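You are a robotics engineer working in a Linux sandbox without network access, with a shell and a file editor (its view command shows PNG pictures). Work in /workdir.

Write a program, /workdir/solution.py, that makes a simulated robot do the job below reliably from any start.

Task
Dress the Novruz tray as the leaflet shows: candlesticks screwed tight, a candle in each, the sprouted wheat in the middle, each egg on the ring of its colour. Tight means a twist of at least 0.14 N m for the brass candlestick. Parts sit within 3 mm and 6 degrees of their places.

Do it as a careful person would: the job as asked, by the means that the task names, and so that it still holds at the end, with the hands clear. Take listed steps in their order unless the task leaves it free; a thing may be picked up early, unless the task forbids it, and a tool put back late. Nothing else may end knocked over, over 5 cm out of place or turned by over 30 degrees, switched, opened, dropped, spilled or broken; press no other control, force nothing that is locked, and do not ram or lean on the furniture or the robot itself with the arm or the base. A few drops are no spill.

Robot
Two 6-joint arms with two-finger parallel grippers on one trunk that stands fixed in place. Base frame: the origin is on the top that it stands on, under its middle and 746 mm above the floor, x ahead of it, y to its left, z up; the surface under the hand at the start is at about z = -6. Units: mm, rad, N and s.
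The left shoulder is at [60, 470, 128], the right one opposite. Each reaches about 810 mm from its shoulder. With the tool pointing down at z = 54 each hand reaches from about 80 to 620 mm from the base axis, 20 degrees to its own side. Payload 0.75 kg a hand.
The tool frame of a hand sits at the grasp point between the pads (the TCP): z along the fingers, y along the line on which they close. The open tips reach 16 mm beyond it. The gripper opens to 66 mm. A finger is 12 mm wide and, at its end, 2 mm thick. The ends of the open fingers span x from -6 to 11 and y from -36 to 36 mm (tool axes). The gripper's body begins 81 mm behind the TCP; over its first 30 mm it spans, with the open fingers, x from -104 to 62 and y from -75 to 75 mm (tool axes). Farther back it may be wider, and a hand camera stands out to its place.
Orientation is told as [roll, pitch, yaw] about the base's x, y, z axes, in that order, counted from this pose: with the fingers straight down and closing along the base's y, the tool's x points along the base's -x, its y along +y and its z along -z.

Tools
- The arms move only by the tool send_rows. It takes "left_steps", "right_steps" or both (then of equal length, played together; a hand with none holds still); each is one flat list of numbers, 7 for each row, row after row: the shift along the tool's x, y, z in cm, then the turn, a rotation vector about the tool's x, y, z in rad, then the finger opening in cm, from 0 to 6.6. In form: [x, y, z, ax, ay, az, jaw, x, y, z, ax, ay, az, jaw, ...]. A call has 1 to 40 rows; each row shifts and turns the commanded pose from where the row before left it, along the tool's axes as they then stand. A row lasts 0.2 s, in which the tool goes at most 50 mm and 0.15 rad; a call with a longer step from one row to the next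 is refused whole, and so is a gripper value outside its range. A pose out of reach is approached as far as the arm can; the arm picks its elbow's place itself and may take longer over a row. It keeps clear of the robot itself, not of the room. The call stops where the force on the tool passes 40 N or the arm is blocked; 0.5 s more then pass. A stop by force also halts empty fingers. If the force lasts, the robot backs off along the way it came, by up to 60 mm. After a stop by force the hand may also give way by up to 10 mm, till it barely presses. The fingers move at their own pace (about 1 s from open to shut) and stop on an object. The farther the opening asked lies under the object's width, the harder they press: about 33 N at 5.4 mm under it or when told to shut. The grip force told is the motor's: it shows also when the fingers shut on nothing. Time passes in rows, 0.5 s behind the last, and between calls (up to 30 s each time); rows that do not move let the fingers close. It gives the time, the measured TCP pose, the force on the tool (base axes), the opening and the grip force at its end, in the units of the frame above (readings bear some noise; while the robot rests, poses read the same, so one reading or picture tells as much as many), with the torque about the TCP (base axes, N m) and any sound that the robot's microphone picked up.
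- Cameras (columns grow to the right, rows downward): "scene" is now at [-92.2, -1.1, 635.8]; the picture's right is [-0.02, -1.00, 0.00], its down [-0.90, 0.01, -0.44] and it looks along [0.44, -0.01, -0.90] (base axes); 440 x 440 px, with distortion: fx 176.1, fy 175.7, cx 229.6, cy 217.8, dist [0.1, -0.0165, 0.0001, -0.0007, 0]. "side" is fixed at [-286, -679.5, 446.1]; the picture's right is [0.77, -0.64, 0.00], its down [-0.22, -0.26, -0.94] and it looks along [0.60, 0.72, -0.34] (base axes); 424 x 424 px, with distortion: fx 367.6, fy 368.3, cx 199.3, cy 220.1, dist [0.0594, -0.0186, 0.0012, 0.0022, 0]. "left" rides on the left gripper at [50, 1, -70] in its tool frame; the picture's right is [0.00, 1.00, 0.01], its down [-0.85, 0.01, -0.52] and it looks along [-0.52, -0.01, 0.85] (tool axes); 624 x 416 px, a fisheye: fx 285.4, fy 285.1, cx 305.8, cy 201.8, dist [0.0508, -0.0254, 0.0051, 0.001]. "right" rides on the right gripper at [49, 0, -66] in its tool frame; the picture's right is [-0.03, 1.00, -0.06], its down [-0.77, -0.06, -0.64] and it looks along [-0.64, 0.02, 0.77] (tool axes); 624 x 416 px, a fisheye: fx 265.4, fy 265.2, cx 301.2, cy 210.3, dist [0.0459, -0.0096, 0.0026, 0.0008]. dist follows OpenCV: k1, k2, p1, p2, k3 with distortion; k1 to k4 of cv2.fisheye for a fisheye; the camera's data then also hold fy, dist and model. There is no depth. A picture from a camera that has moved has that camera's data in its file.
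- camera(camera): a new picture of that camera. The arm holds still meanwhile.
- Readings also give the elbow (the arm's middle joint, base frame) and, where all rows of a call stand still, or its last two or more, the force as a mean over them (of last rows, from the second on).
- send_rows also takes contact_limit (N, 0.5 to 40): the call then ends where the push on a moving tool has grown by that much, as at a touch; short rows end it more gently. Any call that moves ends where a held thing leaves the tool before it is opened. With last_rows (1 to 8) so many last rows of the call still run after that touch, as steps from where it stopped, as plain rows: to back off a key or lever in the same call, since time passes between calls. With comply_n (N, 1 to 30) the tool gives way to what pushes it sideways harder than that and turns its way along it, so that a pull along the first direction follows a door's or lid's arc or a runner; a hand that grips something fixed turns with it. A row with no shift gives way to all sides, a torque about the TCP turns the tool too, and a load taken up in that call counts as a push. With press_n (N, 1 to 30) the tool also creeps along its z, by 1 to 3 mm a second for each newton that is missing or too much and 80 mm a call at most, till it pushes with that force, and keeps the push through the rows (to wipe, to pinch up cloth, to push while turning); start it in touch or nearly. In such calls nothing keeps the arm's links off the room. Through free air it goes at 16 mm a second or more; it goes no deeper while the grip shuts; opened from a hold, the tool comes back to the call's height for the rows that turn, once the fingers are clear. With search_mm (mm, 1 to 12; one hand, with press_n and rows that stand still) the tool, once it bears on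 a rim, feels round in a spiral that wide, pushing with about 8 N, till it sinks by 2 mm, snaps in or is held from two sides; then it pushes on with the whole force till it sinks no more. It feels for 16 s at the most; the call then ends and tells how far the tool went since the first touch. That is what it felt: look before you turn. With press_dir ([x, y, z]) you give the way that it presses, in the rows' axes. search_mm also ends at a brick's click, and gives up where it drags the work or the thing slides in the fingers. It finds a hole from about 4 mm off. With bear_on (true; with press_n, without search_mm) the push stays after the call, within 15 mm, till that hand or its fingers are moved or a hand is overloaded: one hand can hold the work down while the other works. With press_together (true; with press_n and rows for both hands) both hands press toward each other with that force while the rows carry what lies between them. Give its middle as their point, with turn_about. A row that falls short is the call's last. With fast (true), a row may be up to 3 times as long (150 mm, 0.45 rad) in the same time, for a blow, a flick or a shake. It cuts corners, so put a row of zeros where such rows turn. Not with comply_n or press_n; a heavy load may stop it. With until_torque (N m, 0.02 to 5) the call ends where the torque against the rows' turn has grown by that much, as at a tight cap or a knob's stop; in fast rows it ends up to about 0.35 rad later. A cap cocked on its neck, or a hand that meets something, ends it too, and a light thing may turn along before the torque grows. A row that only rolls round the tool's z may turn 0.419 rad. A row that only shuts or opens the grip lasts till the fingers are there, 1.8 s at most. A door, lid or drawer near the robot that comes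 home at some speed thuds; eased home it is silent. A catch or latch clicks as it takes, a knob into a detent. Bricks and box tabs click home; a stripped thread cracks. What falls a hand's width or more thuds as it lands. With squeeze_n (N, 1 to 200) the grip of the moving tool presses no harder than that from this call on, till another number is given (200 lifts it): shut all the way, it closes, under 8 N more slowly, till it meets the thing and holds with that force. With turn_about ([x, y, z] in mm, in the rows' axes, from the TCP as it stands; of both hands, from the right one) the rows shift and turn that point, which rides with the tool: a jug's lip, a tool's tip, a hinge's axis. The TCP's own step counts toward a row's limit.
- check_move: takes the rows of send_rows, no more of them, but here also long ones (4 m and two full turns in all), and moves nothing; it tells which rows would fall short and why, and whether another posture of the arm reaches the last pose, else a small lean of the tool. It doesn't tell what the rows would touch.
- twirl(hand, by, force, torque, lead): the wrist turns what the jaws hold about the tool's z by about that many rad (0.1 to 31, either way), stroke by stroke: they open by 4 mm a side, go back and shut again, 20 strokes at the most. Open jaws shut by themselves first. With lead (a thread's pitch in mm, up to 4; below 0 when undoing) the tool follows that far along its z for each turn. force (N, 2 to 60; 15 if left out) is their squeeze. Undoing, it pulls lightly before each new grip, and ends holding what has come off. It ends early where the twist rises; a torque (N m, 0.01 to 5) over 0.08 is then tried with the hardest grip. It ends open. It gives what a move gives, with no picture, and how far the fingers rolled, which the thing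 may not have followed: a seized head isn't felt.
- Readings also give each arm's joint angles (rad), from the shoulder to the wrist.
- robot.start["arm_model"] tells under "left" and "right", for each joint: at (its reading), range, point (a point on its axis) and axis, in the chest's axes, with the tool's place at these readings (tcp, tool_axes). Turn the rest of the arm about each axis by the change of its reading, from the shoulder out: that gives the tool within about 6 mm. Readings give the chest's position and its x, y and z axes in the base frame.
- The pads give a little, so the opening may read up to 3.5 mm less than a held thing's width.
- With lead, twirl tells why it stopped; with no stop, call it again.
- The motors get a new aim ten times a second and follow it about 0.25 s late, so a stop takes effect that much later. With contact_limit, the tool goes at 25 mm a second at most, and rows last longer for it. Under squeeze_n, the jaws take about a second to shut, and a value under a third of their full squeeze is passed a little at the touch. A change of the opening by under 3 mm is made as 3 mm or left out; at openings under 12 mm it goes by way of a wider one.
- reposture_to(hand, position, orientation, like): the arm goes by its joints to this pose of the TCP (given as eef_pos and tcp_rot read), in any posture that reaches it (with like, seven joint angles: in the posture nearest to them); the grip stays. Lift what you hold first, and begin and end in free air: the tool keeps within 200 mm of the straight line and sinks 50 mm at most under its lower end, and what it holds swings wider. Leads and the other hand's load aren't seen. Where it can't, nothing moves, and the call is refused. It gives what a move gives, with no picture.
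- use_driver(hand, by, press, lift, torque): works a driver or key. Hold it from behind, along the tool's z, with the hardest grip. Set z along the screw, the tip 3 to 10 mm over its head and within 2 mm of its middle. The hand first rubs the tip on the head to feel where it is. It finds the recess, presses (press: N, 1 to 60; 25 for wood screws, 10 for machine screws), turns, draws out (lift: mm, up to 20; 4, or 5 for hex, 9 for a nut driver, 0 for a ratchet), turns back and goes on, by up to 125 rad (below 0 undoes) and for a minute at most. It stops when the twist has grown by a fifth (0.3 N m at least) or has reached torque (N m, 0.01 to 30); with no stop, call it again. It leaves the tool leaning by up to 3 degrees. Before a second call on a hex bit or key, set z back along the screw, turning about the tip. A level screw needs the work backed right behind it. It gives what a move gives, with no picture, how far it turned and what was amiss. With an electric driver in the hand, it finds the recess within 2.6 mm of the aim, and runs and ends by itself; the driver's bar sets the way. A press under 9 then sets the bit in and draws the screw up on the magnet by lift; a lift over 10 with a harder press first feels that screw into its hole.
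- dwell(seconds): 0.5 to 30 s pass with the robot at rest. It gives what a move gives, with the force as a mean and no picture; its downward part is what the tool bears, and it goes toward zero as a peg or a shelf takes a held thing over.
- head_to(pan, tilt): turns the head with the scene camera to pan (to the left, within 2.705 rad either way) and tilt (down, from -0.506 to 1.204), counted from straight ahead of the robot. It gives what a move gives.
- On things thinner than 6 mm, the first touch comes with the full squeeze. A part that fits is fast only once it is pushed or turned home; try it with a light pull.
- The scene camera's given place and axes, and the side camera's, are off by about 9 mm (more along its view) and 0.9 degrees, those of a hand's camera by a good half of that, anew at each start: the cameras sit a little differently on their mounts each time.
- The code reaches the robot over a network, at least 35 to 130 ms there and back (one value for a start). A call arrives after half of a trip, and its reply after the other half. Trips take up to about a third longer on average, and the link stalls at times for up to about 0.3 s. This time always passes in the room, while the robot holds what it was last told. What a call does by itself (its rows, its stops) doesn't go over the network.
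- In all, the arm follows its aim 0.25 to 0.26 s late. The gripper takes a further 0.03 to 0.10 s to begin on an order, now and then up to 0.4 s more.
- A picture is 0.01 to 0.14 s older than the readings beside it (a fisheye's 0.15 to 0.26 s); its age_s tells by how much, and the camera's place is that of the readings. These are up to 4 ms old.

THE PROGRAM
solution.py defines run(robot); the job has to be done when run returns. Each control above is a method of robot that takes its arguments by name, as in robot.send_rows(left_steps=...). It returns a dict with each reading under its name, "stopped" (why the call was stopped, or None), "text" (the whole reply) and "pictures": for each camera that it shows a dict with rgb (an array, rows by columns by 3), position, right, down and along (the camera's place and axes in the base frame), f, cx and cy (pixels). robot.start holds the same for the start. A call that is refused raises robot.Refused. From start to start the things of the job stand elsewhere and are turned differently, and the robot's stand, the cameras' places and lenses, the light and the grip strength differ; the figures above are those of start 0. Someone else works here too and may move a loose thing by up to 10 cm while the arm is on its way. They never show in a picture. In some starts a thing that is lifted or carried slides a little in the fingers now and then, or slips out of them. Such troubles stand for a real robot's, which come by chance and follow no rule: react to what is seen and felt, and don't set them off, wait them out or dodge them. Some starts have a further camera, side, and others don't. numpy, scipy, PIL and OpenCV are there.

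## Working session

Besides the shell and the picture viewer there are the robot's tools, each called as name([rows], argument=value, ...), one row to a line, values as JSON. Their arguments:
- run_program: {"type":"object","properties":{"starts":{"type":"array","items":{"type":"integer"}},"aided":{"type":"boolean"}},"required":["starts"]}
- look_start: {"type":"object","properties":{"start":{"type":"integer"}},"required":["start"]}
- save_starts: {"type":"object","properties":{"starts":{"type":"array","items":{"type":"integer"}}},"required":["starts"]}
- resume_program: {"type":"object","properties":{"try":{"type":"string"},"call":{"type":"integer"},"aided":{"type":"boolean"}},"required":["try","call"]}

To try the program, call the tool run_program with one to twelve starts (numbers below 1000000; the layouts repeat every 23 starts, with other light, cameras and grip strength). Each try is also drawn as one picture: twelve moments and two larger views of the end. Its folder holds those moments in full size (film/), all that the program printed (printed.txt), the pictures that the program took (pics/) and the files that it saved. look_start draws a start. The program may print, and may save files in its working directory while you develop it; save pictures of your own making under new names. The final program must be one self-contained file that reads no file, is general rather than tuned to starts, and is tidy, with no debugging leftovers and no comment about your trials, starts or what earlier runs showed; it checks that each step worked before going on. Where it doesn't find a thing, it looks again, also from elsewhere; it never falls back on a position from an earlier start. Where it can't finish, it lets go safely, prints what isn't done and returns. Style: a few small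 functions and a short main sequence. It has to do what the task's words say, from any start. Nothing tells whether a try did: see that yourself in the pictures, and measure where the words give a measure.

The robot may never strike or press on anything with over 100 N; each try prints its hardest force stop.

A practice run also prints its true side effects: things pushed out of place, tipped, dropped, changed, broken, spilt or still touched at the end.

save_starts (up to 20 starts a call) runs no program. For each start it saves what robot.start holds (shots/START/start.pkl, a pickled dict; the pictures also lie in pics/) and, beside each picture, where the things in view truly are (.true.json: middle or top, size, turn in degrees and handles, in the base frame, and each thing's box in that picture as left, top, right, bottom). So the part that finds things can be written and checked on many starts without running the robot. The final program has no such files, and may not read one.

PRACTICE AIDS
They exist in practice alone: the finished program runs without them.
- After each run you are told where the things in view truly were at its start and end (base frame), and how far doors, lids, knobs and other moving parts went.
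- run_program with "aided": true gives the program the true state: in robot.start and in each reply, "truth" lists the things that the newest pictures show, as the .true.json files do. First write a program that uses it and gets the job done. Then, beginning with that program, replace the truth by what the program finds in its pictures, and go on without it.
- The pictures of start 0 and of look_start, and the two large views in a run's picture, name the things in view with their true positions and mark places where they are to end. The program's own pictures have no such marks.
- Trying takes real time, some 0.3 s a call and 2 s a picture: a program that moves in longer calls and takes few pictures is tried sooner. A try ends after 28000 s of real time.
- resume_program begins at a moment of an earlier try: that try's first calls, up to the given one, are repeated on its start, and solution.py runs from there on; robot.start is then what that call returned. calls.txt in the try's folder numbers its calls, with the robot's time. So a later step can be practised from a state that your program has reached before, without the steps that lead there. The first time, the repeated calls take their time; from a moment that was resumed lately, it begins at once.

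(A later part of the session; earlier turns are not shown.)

```bash
cd /workdir && ls && ls src dev runs && wc -l src/* && cat dev/build.sh && cat src/10_geometry.py src/20_shapes.py
```

```text
__pycache__
dev
pics
runs
shots
solution.py
src
start0
v
dev:
base.py
build.sh
cal1.pkl
cal1.py
cal2.py
cal3.py
cal4.py
calls.py
design.py
dyed.pkl
exp2.py
exp3.py
exp4.py
exp_cal.py
lay.py
lead.py
pot.pkl
prof.py
rec.py
sol.py
stick.pkl
t1.py
t10.py
t11.py
t12.py
t13.py
t14.py
t15.py
t16.py
t17.py
t2.py
t3.py
t4.py
t5.py
t6.pkl
t6.py
t7.py
t8.py
t9.py
util.py
vis.py

runs:
003_start0
004_start0
004_start1
004_start2
004_start3
005_start0
005_start18
005_start22
005_start4
006_start4
007_start11
007_start15
008_start11
008_start15
008_start16
008_start18
008_start19
008_start4
008_start8
008_start9
010_start15

src:
10_geometry.py
20_shapes.py
30_views.py
40_arm.py
45_moving.py
50_calib.py
60_table.py
70_plan.py
80_hands.py
90_main.py
   97 src/10_geometry.py
  121 src/20_shapes.py
  238 src/30_views.py
  177 src/40_arm.py
   77 src/45_moving.py
   45 src/50_calib.py
  172 src/60_table.py
   90 src/70_plan.py
  101 src/80_hands.py
   43 src/90_main.py
 1161 total
#!/bin/bash
# usage: build.sh [experiment.py]  -> dev build with recorder; build.sh final -> clean
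cd /workdir; cat src/*.py > dev/sol.py
if [ "$1" = final ]; then cp dev/sol.py solution.py; else cat dev/sol.py ${1:+dev/$1} dev/rec.py > solution.py; fi
python3 -m py_compile solution.py
import collections
import functools
import itertools
import operator

import cv2
import numpy as np
from scipy import ndimage
from scipy.optimize import least_squares
from scipy.spatial import cKDTree
from scipy.spatial.transform import Rotation

# ---------------------------------------------------------------- geometry

X, Y, Z = np.eye(3)
DOWN = np.diag([-1.0, 1.0, -1.0])


class Setback(Exception):
    """A step did not work out; the caller looks again and retries."""


def norm(v):
    return np.linalg.norm(v, axis=-1)


def unit(v):
    return v / (norm(v)[..., None] + 1e-12)


def angle(a, b):
    return np.arctan2(norm(np.cross(a, b)), np.sum(a * b, -1))


def level(heading):
    return np.stack([np.cos(heading), np.sin(heading), 0 * heading], -1)


def around(count):
    return np.arange(count) * 2 * np.pi / count


def rot(vector):
    return Rotation.from_rotvec(vector).as_matrix()


def rotvec(R):
    return Rotation.from_matrix(R).as_rotvec()


def swing(a, b):
    """The smallest rotation that takes direction a to direction b."""
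    return rot(unit(np.cross(a, b) + 1e-9 * X) * angle(a, b)[..., None])


def pose(R, p):
    p = np.asarray(p, float)
    T = np.zeros(np.broadcast_shapes(R.shape[:-2], p.shape[:-1]) + (4, 4))
    T[..., :3, :3], T[..., :3, 3], T[..., 3, 3] = R, p, 1
    return T


def shift(v):
    return pose(np.eye(3), v)


def nudge(x):
    """The pose of a rotation vector in degrees and a shift."""
    return pose(rot(np.radians(x[:3])), x[3:6])


def apply(T, points):
    return points @ np.swapaxes(T[..., :3, :3], -1, -2) + (T[..., None, :3, 3] if T.ndim > 2 else T[:3, 3])


def grid(*axes):
    return np.stack(np.meshgrid(*axes, indexing="ij"), -1).reshape(-1, len(axes)).astype(float)


def blend(at, marks, values):
    return np.stack([np.interp(at, marks, column) for column in np.transpose(values)], -1)


def size(T):
    return norm(T[:3, 0])


def rigid(T):
    return pose(T[:3, :3] / size(T), T[:3, 3])


def tilt(T):
    return np.degrees(angle(T[:3, 2], Z))


inv = np.linalg.inv



# ---------------------------------------------------------------- shapes


def trace(line, step):
    """Evenly spaced points and tangents along a polyline."""
    line = np.array(line, float)
    run = np.r_[0, np.cumsum(norm(np.diff(line, axis=0)))]
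    at = np.arange(step / 2, run[-1], step)
    return blend(at, run, line), unit(np.diff(line, axis=0))[np.searchsorted(run, at) - 1]


def revolve(points, count):
    return (points[:, None, :1] * level(around(count)) + points[:, None, 1:] * Z).reshape(-1, 3)


def circles(rims):
    return np.vstack([np.zeros((0, 3))] + [revolve(np.array([rim]), int(12 + 1.3 * rim[0])) for rim in rims])


class Shape:
    """A body of revolution at nominal size: its (radius, height) profile, sharp rims and painted stripes."""

    def __init__(self, profile, rims=(), at=(0, 0, 0), limbs=(-99, 99), stripes=()):
        self.profile, self.at = np.array(profile, float), np.array(at, float)
        self.radius, self.top = self.profile.max(0)
        self.foot = self.profile[:, 1].min()
        points, tangents = trace(profile, 1.2)
        side = (abs(tangents[:, 0]) < 0.9999) & (points[:, 1] > limbs[0]) & (points[:, 1] < limbs[1])
        self.skin, self.normals = revolve(points[side], 64), revolve(tangents[side, ::-1] * [1, -1], 64)
        index = np.arange(len(self.skin)).reshape(-1, 64)
        pairs = np.r_[np.c_[index.ravel(), np.roll(index, 1, 1).ravel()], np.c_[index[:-1].ravel(), index[1:].ravel()]]
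        self.pairs = pairs[angle(*self.normals[pairs.T]) < 0.3].T
        self.cloud, self.rims, self.stripes = circles(trace(profile, 3)[0]) + at, circles(rims), circles(stripes)
        self.section = np.zeros((int((self.top - self.foot + 3) * 5), int((self.radius + 2) * 5)), np.uint8)
        cv2.fillPoly(self.section, [np.int32(np.round((self.profile - [0, self.foot - 1]) * 5))], 1)
        self.section = cv2.erode(self.section, np.ones((5, 5))) > 0

    def hides(self, points, eye, depth):
        """Whether the body lies within depth in front of each point, as seen from eye."""
        ray = points[:, None] + unit(eye - points)[:, None] * np.arange(0.8, depth, 0.9)[:, None]
        row = np.clip((ray[..., 2] - self.foot + 1) * 5 + 0.5, 0, len(self.section) - 1)
        column = np.minimum(np.hypot(ray[..., 0], ray[..., 1]) * 5 + 0.5, self.section.shape[1] - 1)
        return self.section[row.astype(int), column.astype(int)].any(1)

    def edges(self, eye):
        """Points and tangents of the edges that show from eye, and which of them lie on stripes."""
        eye = eye - self.at
        facing = np.sum((eye - self.skin) * self.normals, 1)
        a, b = self.pairs[:, facing[self.pairs].prod(0) < 0]
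        limb = self.skin[a] + (self.skin[b] - self.skin[a]) * (facing[a] / (facing[a] - facing[b]))[:, None]
        stripes = self.stripes[angle(self.stripes * [1, 1, 0.6], eye - self.stripes) < 1.25]
        points = np.vstack([stripes, self.rims, limb])
        tangents = np.vstack([np.cross(Z, stripes), np.cross(Z, self.rims), np.cross(eye - limb, self.normals[a])])
        shown = ~self.hides(points, eye, min(4 * (self.top - self.foot), 50))
        return points[shown] + self.at, unit(tangents[shown]), np.flatnonzero(shown) < len(stripes)


class Panel:
    """A flat rectangle, given by a corner and its two sides."""

    def __init__(self, corner, first, second, shows=True):
        corners = corner + np.array([(0, 0), (1, 0), (1, 1), (0, 1), (0, 0)]) @ [first, second]
        self.points, self.tangents = (part[:len(part) * shows] for part in trace(corners, norm(np.array(first)) / 40))
        self.cloud = corner + grid(*[np.linspace(0, 1, int(norm(np.array(side)) / 3)) for side in (first, second)]) @ [first, second]

    def edges(self, eye):
        return self.points, self.tangents, np.zeros(len(self.points), bool)


class Model:
    """What a thing looks like.

    rests: the ways it rests, as (tilt in degrees, height of its origin). weights: how much lightness, the two
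    colour axes and saturation tell of its edges. plain: the height below which it lacks its colour.
    """

    def __init__(self, parts, rests=(), weights=(0.7, 1, 1, 0), plain=-999):
        self.parts, self.rests, self.weights, self.plain = parts, rests, weights, plain
        self.cloud = np.vstack([part.cloud for part in parts])

    def edges(self, eye):
        return map(np.concatenate, zip(*[part.edges(eye) for part in self.parts]))


def tube(inner, outer, foot, top, at, rims=()):
    profile = [(inner, foot), (outer, foot), (outer, top), (inner, top), (inner, foot)]
    return Shape(profile, [*profile[2:4], *rims], at, (0, 0))


def egg_profile():
    t = np.linspace(np.pi, 0, 41)
    radius = np.sin(t) * (1 - 0.1 * np.cos(t))
    return np.c_[22 * radius / radius.max(), 28 * np.cos(t)]


TRAY_FLOOR, TRAY_RADIUS, STUD_SEAT, STUD_TOP, RING_TOP, EGG_SEAT = 8.8, 135.0, 10.4, 17.4, 20.0, 19.2
RINGS = {"green": (50, 75, 0), "blue": (-50, 75, 0), "red": (-50, -75, 0), "yellow": (50, -75, 0)}
STUDS = [(95.5, 0, 0), (-95.5, 0, 0)]
FLANGE = [(16.7, 8.6), (21.8, 8.6), (21.8, RING_TOP), (16.7, RING_TOP), (16.7, 8.6)]
STUD = [(0, STUD_SEAT), (2.8, STUD_SEAT), (2.8, STUD_TOP), (0, STUD_TOP)]
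TRAY_OUTLINE = Model([Shape(FLANGE, [(28.9, 8.6)], at, (0, 0)) for at in RINGS.values()]
                     + [Shape(STUD, [(14.8, STUD_SEAT)], at, (0, 0)) for at in STUDS], (), (0.35, 1, 1, 0))
TRAY = Model([tube(16.7, 21.8, 8.6, RING_TOP, at, [(28.9, 8.6), (21.8, 8.6), (16.7, 9)]) for at in RINGS.values()]
             + [Shape(STUD, [(14.8, STUD_SEAT), STUD[2]], at, (0, 0)) for at in STUDS]
             + [tube(26.3, 29.9, TRAY_FLOOR, 17.7, (0, 0, 0)),
                Shape([(0, 0), (TRAY_RADIUS, 0), (TRAY_RADIUS, TRAY_FLOOR), (0, TRAY_FLOOR)], limbs=(0, 0))])
NESTS = grid([-40, 40], [-40, 40], [0])
HOLDERS = [(-55, 60, 0), (5, 60, 0)]
STAND = Model([Panel((-85, -85, 0), 170 * X, 170 * Y)] + [tube(16.7, 23, 0, 12, at) for at in NESTS], [(0, 8)])
BOARD = Model([Panel((-95, -95, 0), 190 * X, 190 * Y)] + [tube(11.5, 19, 0, 26, at) for at in HOLDERS], [(0, 8)])
LEAFLET = Model([Panel((0, -210, 0), 420 * Y, (-141, 0, -265)), Panel((0, -210, 0), 420 * Y, (52, 0, -265), False)], [(0, 265)])
EGG = Model([Shape(egg_profile(), stripes=[(21.9, -7.3), (21.4, 4.9)])], [(92, 25), (45, 39), (0, 39)], (0.2, 1, 1, 0.3))
STICK = Model([Shape([(0, -27.5), (15.3, -27.5), (15.3, -23.7), (6.1, -14.7), (8.8, -9.2), (6.4, -4), (12, 1), (20.6, 3.3),
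                      (20.6, 4.7), (13.6, 4.7), (13.6, 25.3), (14.5, 27.5), (10.5, 27.5), (10.5, 7.5), (0, 7.5)],
                     [(15.3, -27.5), (15.3, -23.7), (20.6, 4), (14.5, 27.5), (10.5, 27.5)])], [(81, 19), (65, 19), (96, 19), (0, 32)], (0.3, 0.3, 0.3, 1))
POT = Model([Shape([(0, -50), (24, -50), (24.5, -38), (28, -27), (28, -8), (22.3, -8), (22.3, 23), (27, 48), (0, 50)],
                   [(24, -50), (28, -8), (22.3, 13), (22.3, 23)], limbs=(-50, -8))], [(92, 28), (0, 56)], (0.6, 1, 1, 0.3), -8)
CANDLE = Model([Shape([(0, -62.8), (9.4, -62.8), (9.4, 25), (8.9, 45), (7.9, 53.4), (2.2, 62.5), (0, 62.8)], [(9.4, -62.8)])],
               [(0, 71), (90, 14)], (0.2, 1, 1, 0.3))
```

```bash
cd /workdir && cat src/30_views.py
```

```text
# ---------------------------------------------------------------- pictures

# Hue, its tolerance and the least saturation.
HUES = {"red": (357, 15, 0.2), "yellow": (48, 13, 0.4), "green": (130, 40, 0.15), "blue": (228, 24, 0.25),
        "brass": (35, 11, 0.48), "grass": (110, 45, 0.15)}
# How far a fit may turn (degrees) and shift a model.
LOOSE, UPRIGHT, FLAT = (10, 10, 0.001, 5, 5, 5), (0.02, 0.02, 0.001, 5, 5, 3), (0.001, 0.001, 3, 10, 10, 0.02)
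SECOND = operator.itemgetter(1)


def sample(image, uv):
    if not uv.size:
        return np.zeros(uv.shape[:2] + image.shape[2:])
    uv = np.float32(uv)
    return cv2.remap(image, uv[..., 0], uv[..., 1], cv2.INTER_LINEAR)


class View:
    """A picture with its lens and the pose of its camera."""

    def __init__(self, picture):
        self.lens, self.rgb = picture, np.float32(picture["rgb"]) / 255
        axes = np.array([picture[name] for name in ("right", "down", "along")]).T
        self.pose = pose(Rotation.from_matrix(axes).as_matrix(), picture["position"])
        self.hsv = h, s, v = cv2.split(cv2.cvtColor(cv2.GaussianBlur(self.rgb, (0, 0), 0.6), cv2.COLOR_RGB2HSV))
        lab = cv2.GaussianBlur(cv2.cvtColor(self.rgb, cv2.COLOR_RGB2Lab), (0, 0), 0.6)
        self.channels = np.dstack([lab, 100 * s * v / (v + 0.03)])
        dark = (v < 0.33) & (s * v < 0.085) & ((s < 0.4) | (s * v < 0.04))
        blind = np.pad(ndimage.binary_opening(dark, np.ones((5, 5)))[1:-1, 1:-1], 1, constant_values=True)
        self.clear = cv2.distanceTransform(np.uint8(~blind), cv2.DIST_L2, 3)

    def project(self, points, camera=None):
        x, y, z = np.moveaxis(apply(inv(self.pose if camera is None else camera), points), -1, 0)
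        k = self.lens["dist"]
        if self.lens["model"] == "fisheye":
            r = np.hypot(x, y) + 1e-9
            t = np.arctan2(r, z)
            gain = t * np.polyval([*k[3::-1], 1], np.minimum(t * t, 2)) / r
            u, v = x * gain, y * gain
        else:
            x, y = x / np.maximum(z, 1), y / np.maximum(z, 1)
            r = np.minimum(x * x + y * y, 4)
            gain = np.polyval([k[4], k[1], k[0], 1], r)
            u = x * gain + 2 * k[2] * x * y + k[3] * (r + 2 * x * x)
            v = y * gain + 2 * k[3] * x * y + k[2] * (r + 2 * y * y)
        return np.stack([self.lens["f"] * u + self.lens["cx"], self.lens["fy"] * v + self.lens["cy"]], -1)

    @functools.lru_cache(40)
    def colour(self, name):
        """How much each pixel has the named colour, from 0 to 1."""
        hue, width, pale = HUES[name]
        h, s, v = self.hsv
        off = ((h - hue + 180) % 360 - 180) / width
        return np.exp(-off ** 4) * np.clip((s - pale) / 0.25, 0, 1) * np.clip((v * s - 0.04) / 0.04, 0, 1)

    def from_above(self, image, xs, ys, z):
        """The image as a map of the level plane at height z."""
        return sample(image, self.project(grid(xs, ys, [z])).reshape(len(xs), len(ys), 2))

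    def match(self, model, T, reach, slip=0):
        """Pair the edge points of a model at T with the picture's edges up to reach pixels away."""
        points, tangents, striped = model.edges(apply(inv(T), self.pose[:3, 3]))
        uv = self.project(apply(T, points))
        along = unit(self.project(apply(T, points + 0.1 * tangents)) - uv)
        uv, across = uv + slip, along[:, ::-1] * [1, -1]
        steps = np.arange(-reach - 2.5, reach + 2.6, 0.5)
        line = uv[:, None] + steps[:, None] * across[:, None]
        colours = sum(sample(self.channels, line + side * along[:, None]) for side in (-1.2, 0, 1.2)) / 3
        white = colours[..., 0] - norm(colours[..., 1:])
        strength = np.where(striped[:, None], white[:, 3:-3] - (white[:, 6:] + white[:, :-6]) / 2,
                            norm((colours[:, 4:-2] - colours[:, 2:-4]) * model.weights))
        before, here, after, steps = strength[:, :-2], strength[:, 1:-1], strength[:, 2:], steps[4:-4]
        peak = (here >= before) & (here > after) & (here > np.maximum(2, 0.3 * here.max(1, keepdims=True)))
        merit = np.sqrt(peak * abs(here)) * np.exp(-0.75 * (steps / reach) ** 2)
        offsets = steps + 0.25 * (before - after) / np.minimum(before - 2 * here + after, -1e-6)
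        offset = np.take_along_axis(offsets, merit.argmax(1)[:, None], 1)
        shown = sample(self.clear, uv[None])[0] > reach + 1.5
        keep = shown & peak.any(1)
        return Match(self, points[keep], (uv + offset * across)[keep], across[keep], shown.sum(), len(shown))


class Match:
    """Model points with the picture edges they belong to."""

    def __init__(self, view, points, targets, across, shown, total):
        self.view, self.points, self.targets, self.across = view, points, targets, across
        self.shown, self.total = shown, total

    def misses(self, T, camera=None):
        return np.sum((self.view.project(apply(T, self.points), camera) - self.targets) * self.across, 1)


def solve(misses, x, spread, noise, rounds, trust=0.1):
    """Robust Gauss-Newton steps on pixel misses, with x expected within spread of zero."""
    for _ in range(rounds):
        miss = misses(x)
        slope = np.array([misses(x + step) - miss for step in np.diag(spread) * 1e-3]).T * 1e3
        step = np.zeros(len(x))
        for _ in range(3):
            weighted = slope.T * (trust / (noise ** 2 + (miss + slope @ step) ** 2))
            step = -np.linalg.solve(weighted @ slope + np.eye(len(x)), weighted @ miss + x / spread)
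        x = x + step * spread
    return x


def fit(model, T, views, reaches, spread):
    """Move a model from T onto the edges in the views; gives its pose and the share of its edges found.

    Each of several views may be shifted by a pixel or two, since its camera's pose is not exact.
    """
    spread = np.r_[spread, [0.12 if len(views) > 1 else 0.001] * 2 * len(views)]
    x = np.zeros(len(spread))
    for reach in reaches:
        matches = [view.match(model, T @ nudge(x), reach, slip) for view, slip in zip(views, x[6:].reshape(-1, 2))]

        def misses(x):
            moved = T @ nudge(x)
            return np.concatenate([m.misses(moved) + m.across @ slip for m, slip in zip(matches, x[6:].reshape(-1, 2))])

        x = solve(misses, x, spread, reach / 5, 1, 1.0)
    fit.slip = x[6:]
    expected = max(sum(match.shown for match in matches), 0.25 * matches[0].total, 1)
    return T @ nudge(x), np.sum(abs(misses(x)) < 0.8) / expected


def evidence(views, colour, xs, ys, z):
    """Maps of the level plane at height z, averaged over the views: edges by doubled direction, and a colour."""
    total, weight = 0, 0.1
    points = grid(xs, ys, [z]).reshape(len(xs), len(ys), 3)
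    for view in views:
        uv = view.project(points)
        shades = sample(view.channels, uv) * np.float32([0.5, 0.7, 0.7, 0.7])
        slope = cv2.Sobel(shades, -1, 0, 1) + 1j * cv2.Sobel(shades, -1, 1, 0)
        edge = np.sum(slope ** 2, -1) / (np.sum(abs(slope) ** 2, -1) + 300)
        tint = sample(view.colour(colour), uv) if colour else 0 * edge.real
        share = (sample(view.clear, uv) > 3) * unit(view.pose[:3, 3] - points)[..., 2].clip(0) ** (4 if len(views) > 1 else 0)
        total, weight = total + share * np.array([edge.real, edge.imag, tint]), weight + share
    return np.float32(total / weight)


def broad(image, cell):
    """What is left of a map without the patches that are small enough to be things of the job."""
    return cv2.morphologyEx(image, cv2.MORPH_OPEN, cv2.getStructuringElement(cv2.MORPH_ELLIPSE, (int(38 / cell) * 2 + 1,) * 2))


def stencil(model, R, cell):
    """What a model turned by R should look like in the evidence maps."""
    points, tangents, striped = model.edges(inv(R) @ (400 * Z))
    points, tangents, cloud = points @ R.T, unit(tangents @ R.T), model.cloud @ R.T
    near = abs(points[:, 2]) < 25
    half = int(abs(cloud[:, :2]).max() / cell) + 6
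    edge, body = np.zeros((2 * half + 1,) * 2, complex), np.zeros((2 * half + 1,) * 2, bool)
    np.add.at(edge, tuple(np.int32(points[near, :2].T / cell + half + 0.5)), -(tangents[near] @ [1, 1j, 0]) ** 2)
    body[tuple(np.int32(cloud[model.cloud[:, 2] > model.plain, :2].T / cell + half + 0.5))] = True
    edge, body = ndimage.gaussian_filter(edge, 0.8) / max(near.sum(), 1), ndimage.binary_closing(body, iterations=2)
    beside = ndimage.binary_dilation(body, iterations=5) & ~ndimage.binary_dilation(body, iterations=2)
    return np.float32([edge.real, edge.imag, body / body.sum() - 0.7 * beside / beside.sum()])


def spot(model, colour, views, floor, extent, headings, cell):
    """Scored poses of a model that rests within extent of the origin of floor, whose scale it takes; best first."""
    xs, ys = (np.arange(m - e, m + e, cell) for m, e in zip(floor[:2, 3], extent))
    found, maps = [], {}
    for lean, height in model.rests:
        z = floor[2, 3] + size(floor) * height
        if z not in maps:
            maps[z] = evidence(views, colour, xs, ys, z)
            maps[z][2] -= broad(maps[z][2], cell)
        for heading in headings[:None if lean or len(model.parts) > 1 else 1]:
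            R = size(floor) * rot(heading * Z) @ rot(np.radians(lean) * Y)
            score = sum(cv2.filter2D(m, -1, k, borderType=cv2.BORDER_CONSTANT) for m, k in zip(maps[z], stencil(model, R, cell)))
            peaks = (score == cv2.dilate(score, np.ones((9, 9)))) & (score > max(0.5 * score.max(), 0.02))
            found += [(score[i, j], pose(R, [xs[i], ys[j], z])) for i, j in np.argwhere(peaks)]
    return sorted(found, key=lambda entry: -entry[0])


def distinct(found, places, turns):
    """The best few turns at each of the best few places among scored poses."""
    groups = []
    for score, T in found:
        group = next((group for group in groups if norm(group[0][1][:2, 3] - T[:2, 3]) < 22), [])
        if not group and len(groups) < places:
            groups.append(group)
        if len(group) < turns and all(norm(T[:3, 2] - other[:3, 2]) + norm(T[:3, 1] - other[:3, 1]) > 0.6 for _, other in group):
            group.append((score, T))
    return groups


def best_views(views, point, count):
    """The views that show a point best: near, from above and clear of the fingers."""
    def worth(view):
        ray = view.pose[:3, 3] - point
        return min(sample(view.clear, view.project(point)[None, None]).item(), 25) * ray[2] / norm(ray) ** 2

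    return sorted(views, key=worth, reverse=True)[:count]


def tinted(model, colour, T, views):
    """How much of a model at T has its colour in the views."""
    points = apply(T, 0.7 * model.cloud[model.cloud[:, 2] > model.plain][::7])
    shown = [sample(view.clear, view.project(points)[None]) > 2 for view in views]
    tints = [sample(view.colour(colour), view.project(points)[None]) for view in views]
    return np.sum(np.multiply(shown, tints)) / (np.sum(shown) + 1)


def polish(model, T, views, spread=LOOSE, reaches=(6, 4, 3, 2, 2)):
    """Fit a model closely, also from leaning starts, lest it stays on the wrong rim or stripe."""
    best = fit(model, T, views, reaches, spread)
    for _ in range(3 * (spread[0] > 1)):
        leaning = [fit(model, best[0] @ nudge([*way, 0, 0, 0]), views, reaches, spread) for way in 14 * level(around(4))]
        before, best = best, max([best] + leaning, key=SECOND)
        if best[1] < before[1] + 0.03:
            break
    return best


def spot_tray(view, table, middle, extent):
    """A rough pose of the tray, scale included, from the pattern of its coloured rings."""
    xs, ys = (np.arange(m - extent, m + extent, 3.0) for m in middle[:2])
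    r = norm(grid(*[np.arange(-42, 43, 3)] * 2)).reshape(29, 29)
    ring, beside = (r > 16) & (r < 28), (r < 11) | ((r > 33) & (r < 42))
    kernel = ring / ring.sum() - beside / beside.sum()
    maps = [cv2.filter2D(view.from_above(view.colour(name), xs, ys, table + 14), -1, kernel) for name in RINGS]
    best = (-1, None)
    for scale, heading in itertools.product(np.arange(0.85, 1.16, 0.05), around(120)):
        R = scale * rot(heading * Z)
        score = sum(np.roll(m, -np.int32(np.round((R @ at)[:2] / 3)), (0, 1)) for m, at in zip(maps, RINGS.values()))
        i, j = np.unravel_index(score.argmax(), score.shape)
        if score[i, j] > best[0]:
            best = (score[i, j], pose(R, [xs[i], ys[j], table]))
    return best[1]


def fit_tray(view, T, spread=(5, 5, 5, 20, 20, 20)):
    T, _ = fit(TRAY_OUTLINE, T, [view], (8, 6, 4, 3), spread)
    return fit(TRAY, T, [view], (3, 2, 1.5), spread)
```

```bash
cd /workdir && cat src/40_arm.py src/45_moving.py src/50_calib.py
```

```text
# ---------------------------------------------------------------- arms

UPPER_ARM, FOREARM, HAND = 305.94, 300.0, 199.7
JOINT_LOW = np.array([-2.9, -0.9, 0.36, -2.0, 0.3, -2.9])
JOINT_HIGH = np.array([2.9, 1.36, 2.75, 2.0, 2.1, 2.9])
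# How far the joint zeros, the arm's stand and the camera's mount may be off.
ERROR_SPREAD = np.r_[np.radians([1.5, 1, 1.2, 3, 2, 1.5]), [0.5, 0.5, 0.01, 3, 3, 0.3], [0.3, 0.3, 0.3, 4, 4, 4]]


def forward(shoulder, q):
    """Tool poses for joint angles (waist, upper arm, elbow, forearm roll, wrist pitch, wrist roll)."""
    upper = Rotation.from_euler("ZY", q[..., :2])
    fore = upper * Rotation.from_rotvec(q[..., 2:3] * Y)
    tool = fore * Rotation.from_euler("ZYZ", q[..., 3:])
    return pose(tool.as_matrix(), shoulder + UPPER_ARM * upper.apply(Z) + FOREARM * fore.apply(Z) + HAND * tool.apply(Z))


def inverse(shoulder, T, bend=0.0):
    """Joint angles for tool poses; where one is out of reach, the elbow's angle is bend."""
    x, y, z = np.moveaxis(T[..., :3, 3] - HAND * T[..., :3, 2] - shoulder, -1, 0)
    cosine = (x * x + y * y + z * z - UPPER_ARM ** 2 - FOREARM ** 2) / (2 * UPPER_ARM * FOREARM)
    elbow = np.arccos(np.clip(cosine, -1, np.cos(bend)))
    waist = np.arctan2(y, x)
    upper = np.arctan2(np.hypot(x, y), z) - np.arctan2(FOREARM * np.sin(elbow), UPPER_ARM + FOREARM * np.cos(elbow))
    M = Rotation.from_euler("ZY", np.stack([waist, upper + elbow], -1)).inv().as_matrix() @ T[..., :3, :3]
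    return np.stack([waist, upper, elbow, np.arctan2(M[..., 1, 2], M[..., 0, 2]),
                     np.arccos(np.clip(M[..., 2, 2], -1, 1)), np.arctan2(M[..., 2, 1], -M[..., 2, 0])], -1)


def in_range(q):
    return np.all((q > JOINT_LOW) & (q < JOINT_HIGH), -1)


@functools.lru_cache(40)
def hand_points(gap):
    """Points on the hand, in the tool frame."""
    sections = [(-22, 24, 33), (-26, 33, 33), (-21, 25, 29), (-8, 14, 10), (-2, 8.5, 2)]
    heights = [16, 12, 7, 1, -6, -15, -26, -38, -50, -65]
    finger = np.vstack([grid([low, (low + high) / 2, high], gap / 2 + np.linspace(0, thick, 2 + int(thick / 20)), [z])
                        for z, (low, high, thick) in zip(heights, blend(heights, [-81, -50, -38, 0, 16], sections))])
    rail = grid([-30, -15, 0, 15, 30], np.linspace(-75, 75, 11), [-81, -107])
    bracket = np.vstack([grid([x], [-23, 0, 23], [z]) for x, z in
                         [(-46, -90), (-61, -90), (-76, -90), (-92, -90), (-112, -100), (-122, -122), (-95, -150)]])
    wrist = revolve(grid([42], np.linspace(-230, -125, 6)), 12)
    return np.vstack([finger, finger * [1, -1, 1], rail, bracket, grid([38, 50, 62], [-8, 8], [-70, -93]), wrist])


def lead(q, way):
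    """How far the aim of the soft, sticky joints has to run ahead of q while they move that way."""
    far = (UPPER_ARM * np.sin(q[..., 1:2]) + FOREARM * np.sin(q[..., 1:2] + q[..., 2:3]) - 250) / 290
    sag = [0, -8, -8.5, 1, -1, 0] + far * [0, -14.5, 0, 0, 0, 0]
    friction = [4.5, 5.5, 7.5, 4, 2.5, 3.5] + far.clip(0) * [0, 7.5, 0, 0, 0, 0]
    return (sag + way * friction) / 1000


class Arm:
    """One arm. Joint angles q are as the motors read them; poses are true ones, by way of the calibration."""

    def __init__(self, robot, side):
        self.robot, self.side, self.sign = robot, side, 1 if side == "left" else -1
        self.shoulder = np.add(robot.start["chest position"], robot.start["arm_model"][side]["point"][1])
        self.errors = np.zeros(len(ERROR_SPREAD))
        self.read(robot.start)
        self.aim, self.adrift, self.jaw, self.load = self.q, True, 66.0, np.zeros((0, 3))
        self.way, self.trim = np.ones(6), np.zeros(6)
        self.mount = inv(forward(self.shoulder, self.q)) @ View(robot.start["pictures"][side]).pose

    def read(self, reply):
        R = Rotation.from_euler("xyz", reply[self.side + "_tcp_rot"]).as_matrix() @ DOWN
        self.q = inverse(self.shoulder, pose(R, reply[self.side + "_eef_pos"]))
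        self.gap, self.readings = reply[self.side + "_finger_gap"], list(reply[self.side + "_joint angles"])
        return reply

    def base(self):
        foot = self.shoulder * [1, 1, 0]
        return shift(foot) @ nudge(self.errors[6:12]) @ shift(-foot)

    def tool(self, q=None):
        return self.base() @ forward(self.shoulder, (self.q if q is None else q) + self.errors[:6])

    def joints(self, T):
        return inverse(self.shoulder, inv(self.base()) @ T, 0.34 + self.errors[2]) - self.errors[:6]

    def camera(self):
        return self.mount @ nudge(self.errors[12:])

    def outline(self, q, gap):
        """Points on the hand, its load and the forearm, for rows of joint angles."""
        T = self.tool(q)
        along = Rotation.from_euler("ZY", np.c_[q[:, 0], q[:, 1] + q[:, 2]]).as_matrix()
        forearm = apply(pose(along, T[:, :3, 3] - HAND * T[:, :3, 2]), grid([28], [-28, 0, 28], np.arange(-180, 0, 20)))
        return np.concatenate([apply(T, np.vstack([hand_points(gap), self.load])), forearm], 1)

    def look(self):
        """A picture by the hand's camera, taken once the arm has come to rest."""
        for _ in range(4):
            view = View(self.robot.camera(camera=self.side)["pictures"][self.side])
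            before, self.q = self.q, inverse(self.shoulder, view.pose @ inv(self.mount))
            dbg('creep', (self.q - before) * 1000)
            if abs(self.q - before).max() < 0.003:
                break
        view.arm, view.q, view.pose = self, self.q, self.tool() @ self.camera()
        return view

    def aimed(self, eye, target, heading, lean):
        """Tool poses that put the camera at eye and show target lean rad off the fingers' direction."""
        R = rot(np.multiply.outer(heading, Z)) @ DOWN
        R = swing(R @ [-np.sin(lean), 0, np.cos(lean)], unit(target - eye)) @ R
        return pose(R, eye - R @ self.camera()[:3, 3])

    def line(self, q, step):
        """Joint angles along a straight shift of the tool from q, as far as the joints allow."""
        q = self.joints(shift(np.linspace(0, step, 3 + int(norm(step) / 25))) @ self.tool(q))
        return q.clip(JOINT_LOW - 0.04, JOINT_HIGH + 0.04)

    def rows(self, path, pace, rest):
        """Rows for send_rows that ease the arm along a path of joint angles, pace mm a row at most."""
        aims = [self.aim]
        for a, b in zip([self.q, *path], path):
            self.way = np.where(abs(b - a) > 0.0015, np.sign(b - a), self.way)
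            q = np.linspace(a, b, 30)
            aims += list(q + lead(q, self.way) + self.trim)
        T = forward(self.shoulder, np.array(aims))
        steps = inv(T[:-1]) @ T[1:]
        run = np.r_[0, np.cumsum(np.maximum(norm(steps[:, :3, 3]) / pace, norm(rotvec(steps[:, :3, :3])) / 0.14))]
        speeds = np.array([0.2])
        while speeds.sum() < run[-1]:
            ramp = np.minimum(0.2 + 0.4 * np.arange(len(speeds) + 1), 1)
            speeds = np.minimum(ramp, ramp[::-1])
        T = forward(self.shoulder, blend(np.r_[0, np.cumsum(speeds) / speeds.sum(), [1] * rest] * run[-1], run, aims))
        steps = inv(T[:-1]) @ T[1:]
        self.aim = aims[-1]
        return np.c_[steps[:, :3, 3] / 10, rotvec(steps[:, :3, :3]), np.full(len(steps), self.jaw / 10)]

    def send(self, rows, **options):
        reply = self.read(self.robot.send_rows(**{self.side + "_steps": np.ravel(rows).tolist()}, **options))
        trouble = reply["stopped"] or next((name for name in reply if "out of reach" in name), None)
        if trouble:
            self.aim, self.adrift = self.q, True
        return trouble

    def follow(self, path, pace=46, rest=0):
        rows = self.rows(path, pace, rest)
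        for first in range(0, len(rows), 40):
            trouble = self.send(rows[first:first + 40])
            if trouble:
                raise Setback(trouble)
        dbg('LEAD', self.side, len(rows), *np.round(np.r_[self.q, self.aim - self.q, path[-1] - self.q] * 1000, 1), *self.way)

    def anchor(self):
        """Make sure of the commanded pose again, after calls that shift it by themselves."""
        T = forward(self.shoulder, self.aim)
        orientation = Rotation.from_matrix(T[:3, :3] @ DOWN).as_euler("xyz")
        self.read(self.robot.reposture_to(hand=self.side, position=T[:3, 3].tolist(), orientation=orientation.tolist(),
                                          like=self.readings))
        self.adrift = False

    def settle(self, T, point, tolerance, tries=5):
        """Bring the tool straight to T, correcting till a point that rides with it lies within tolerance."""
        goal = self.joints(T)
        if abs(goal - self.q).max() > 0.8 or norm(self.tool(goal)[:3, 3] - T[:3, 3]) > 1:
            raise Setback("the pose is out of reach")
        for _ in range(tries):
            self.follow([goal], pace=12)
            self.trim = np.clip(self.trim + 0.7 * (goal - self.q), -0.02, 0.02)
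            miss = apply(self.tool(), point) - apply(T, point)
            dbg('settle', miss, (self.q - goal) * 1000)
            if norm(miss * [1, 1, 0.6]) < tolerance:
                break
        return miss

    def grip(self, jaw, squeeze=200):
        self.jaw = jaw
        self.send([[0, 0, 0, 0, 0, 0, jaw / 10]] * 3, squeeze_n=squeeze)
        dbg('grip', jaw, self.gap)


# ---------------------------------------------------------------- moving clear of things


class Relief:
    """A height map of all that stands on the table."""

    CELL, CORNER, CELLS = 2.0, np.array([-200, -760]), (500, 760)
    MARGINS = np.float32([-6, -2, 0, 2, 4, 6, 10, 16, 28])

    def __init__(self, points, floor):
        top = np.full(self.CELLS, floor, np.float32)
        np.maximum.at(top, self.cells(points), points[:, 2])
        self.top = cv2.morphologyEx(top, cv2.MORPH_CLOSE, np.ones((3, 3)))
        layers = []
        for margin in self.MARGINS:
            span = np.arange(-abs(margin), abs(margin) + 1, self.CELL)
            disc = np.uint8(np.hypot(span, span[:, None]) <= abs(margin) + 0.5)
            layers.append((cv2.dilate if margin > 0 else cv2.erode)(self.top, disc))
        self.layers = np.stack(layers, -1)

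    def cells(self, points):
        index = np.clip(np.int32((points[..., :2] - self.CORNER) / self.CELL + 0.5), 0, np.subtract(self.CELLS, 1))
        return index[..., 0], index[..., 1]

    def clearance(self, points):
        return np.minimum(np.float32(points[..., 2:]) - self.layers[self.cells(points)], self.MARGINS).max(-1)

    def risk(self, arm, q, gap, room=28):
        """How near the arm comes to things: 0 with room at the fingertips and more further up, 1 at a touch."""
        points = arm.outline(q, gap)
        wanted = np.minimum(room + 0.16 * norm(points[0] - apply(arm.tool(q[0]), 16 * Z)), 28)
        return (1 - np.maximum(self.clearance(points), -12) / wanted).max(1).clip(0)

    def screened(self, eyes, target):
        """The share of the target's surroundings that is hidden from each eye."""
        ends = target + 15 * level(around(5))[:, None] + 8 * Z
        rays = ends + unit(eyes[:, None, None] - ends) * np.arange(20, 260, 8)[:, None]
        return (rays[..., 2] < self.top[self.cells(rays)]).any(2).mean(1)


def travel(arm, goal, relief, rest=0):
    """Go to joint angles by the shortest way that keeps clear: up, across and down."""
    heights, routes = (0, 30, 70, 130, 220), []
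    ups, downs = ([arm.line(q, height * Z) for height in heights] for q in (arm.q, goal))
    share = np.linspace(0, 1, 8 + int(abs(goal - arm.q).max() * 14))[:, None]
    for (rise, up), (fall, down), arch in itertools.product(zip(heights, ups), zip(heights, downs), (0, 0.3)):
        across = up[-1] + share * (down[-1] - up[-1]) + arch * np.sin(np.pi * share) * [0, -1, 0.5, 0, 0, 0]
        path = np.vstack([up[1:], across[1:-1], down[::-1]])
        if not rise + fall or (abs(np.diff(path, axis=0)).max() < 0.6 and path[:, 4].min() > 0.2):
            routes.append(((rise + fall) / 100 + 3 * arch, across, path))
    best = (np.inf,)
    for length, across, path in sorted(routes, key=lambda route: route[0]):
        if length < best[0]:
            best = min(best, (length + 12 * relief.risk(arm, across, arm.gap).max(), path), key=lambda route: route[0])
    dbg('travel', best[0])
    arm.trim *= np.exp(-3 * abs(goal - arm.q).max())
    arm.follow(best[1], rest=rest)
    if arm.adrift and relief.risk(arm, arm.q[None], arm.gap)[0] == 0 and arm.tool()[2, 3] > 110:
        arm.anchor()


def vantage(arm, target, distance, relief, taken=(), axis=None):
    """Joint angles for a clear picture of target, unlike the views already taken and not along an axis."""
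    zenith, azimuth, stretch, heading = grid([0.1, 0.3, 0.5, 0.75], around(8), [1, 1.25, 1.6], around(12)).T
    ways = np.sin(zenith)[:, None] * level(azimuth) + np.cos(zenith)[:, None] * Z
    eyes = target + ways * distance * stretch[:, None]
    q = arm.joints(arm.aimed(eyes, target, heading, 0.25))
    cost = 0.5 * abs(q - arm.q).max(1) + 3 * zenith ** 2 + 2 * stretch + 100 * ~in_range(q)
    if axis is not None:
        cost += 8 * np.maximum(abs(ways @ axis) - 0.7, 0) / 0.3
    for view in taken:
        cost += 5 * np.maximum(0.65 - angle(ways, view.pose[:3, 3] - target), 0)
    best = np.argsort(cost)[:400]
    cost = cost[best] + 8 * relief.risk(arm, q[best], arm.gap) + 4 * relief.screened(eyes[best], target)
    return q[best[cost.argmin()]]


# ---------------------------------------------------------------- calibration

# Camera places: share of the way from shoulder to tray, offset forward, height, turn of the hand.
TRAY_VIEWS = [(0.44, 130, 260, 1.0), (0.84, -60, 320, 0.8), (0.89, -70, 200, 0.8), (0.67, 120, 330, -0.2),
              (0.93, 60, 190, -0.5), (0.97, 100, 200, -1.8), (0.45, 130, 270, -1.9), (0.45, -30, 320, -0.6)]


def calibrate(arms, sightings, tray):
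    """Find the errors of both arms, and the tray's pose and size, from edge matches of the tray."""
    count = len(ERROR_SPREAD)

    def adopt(x):
        arms[0].errors, arms[1].errors = x[:count], x[count:2 * count]
        for match in sightings:
            match.view.pose = match.view.arm.tool(match.view.q) @ match.view.arm.camera()
        return tray @ nudge([0, 0, *x[-5:-1]]) @ np.diag([1 + x[-1]] * 3 + [1])

    def misses(x):
        T = adopt(x)
        return np.concatenate([match.misses(T) for match in sightings])

    x, spread = np.zeros(2 * count + 5), np.r_[ERROR_SPREAD, ERROR_SPREAD, 5, 20, 20, 8, 0.1]
    for noise in (8, 2, 0.5):
        x = solve(misses, x, spread, noise, 2)
    return adopt(x), np.array([np.median(abs(match.misses(adopt(x)))) for match in sightings])


def sight_tray(arm, tray, relief):
    """Picture the tray from all round."""
    middle, sightings = tray[:3, 3], []
    way = (middle - arm.shoulder) * [1, 1, 0]
    for share, ahead, height, turn in TRAY_VIEWS:
        eyes = (arm.shoulder * [1, 1, 0] + unit(way) * share * min(norm(way), 540)
                + np.cross(Z, unit(way)) * arm.sign * ahead + height * Z + np.outer(range(5), [-25, 0, 20]))
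        q = arm.joints(arm.aimed(eyes, middle, np.full(5, np.arctan2(way[1], way[0]) + arm.sign * turn), 0.3))
        for q in q[in_range(q) & (relief.risk(arm, q, arm.gap) == 0)][:1]:
            travel(arm, q, relief, rest=1)
            view = arm.look()
            seen, support = fit_tray(view, spot_tray(view, middle[2], middle, 200))
            dbg('sight', support)
            if support > 0.5:
                sightings.append(view.match(TRAY, seen, 1.5))
    return sightings
```

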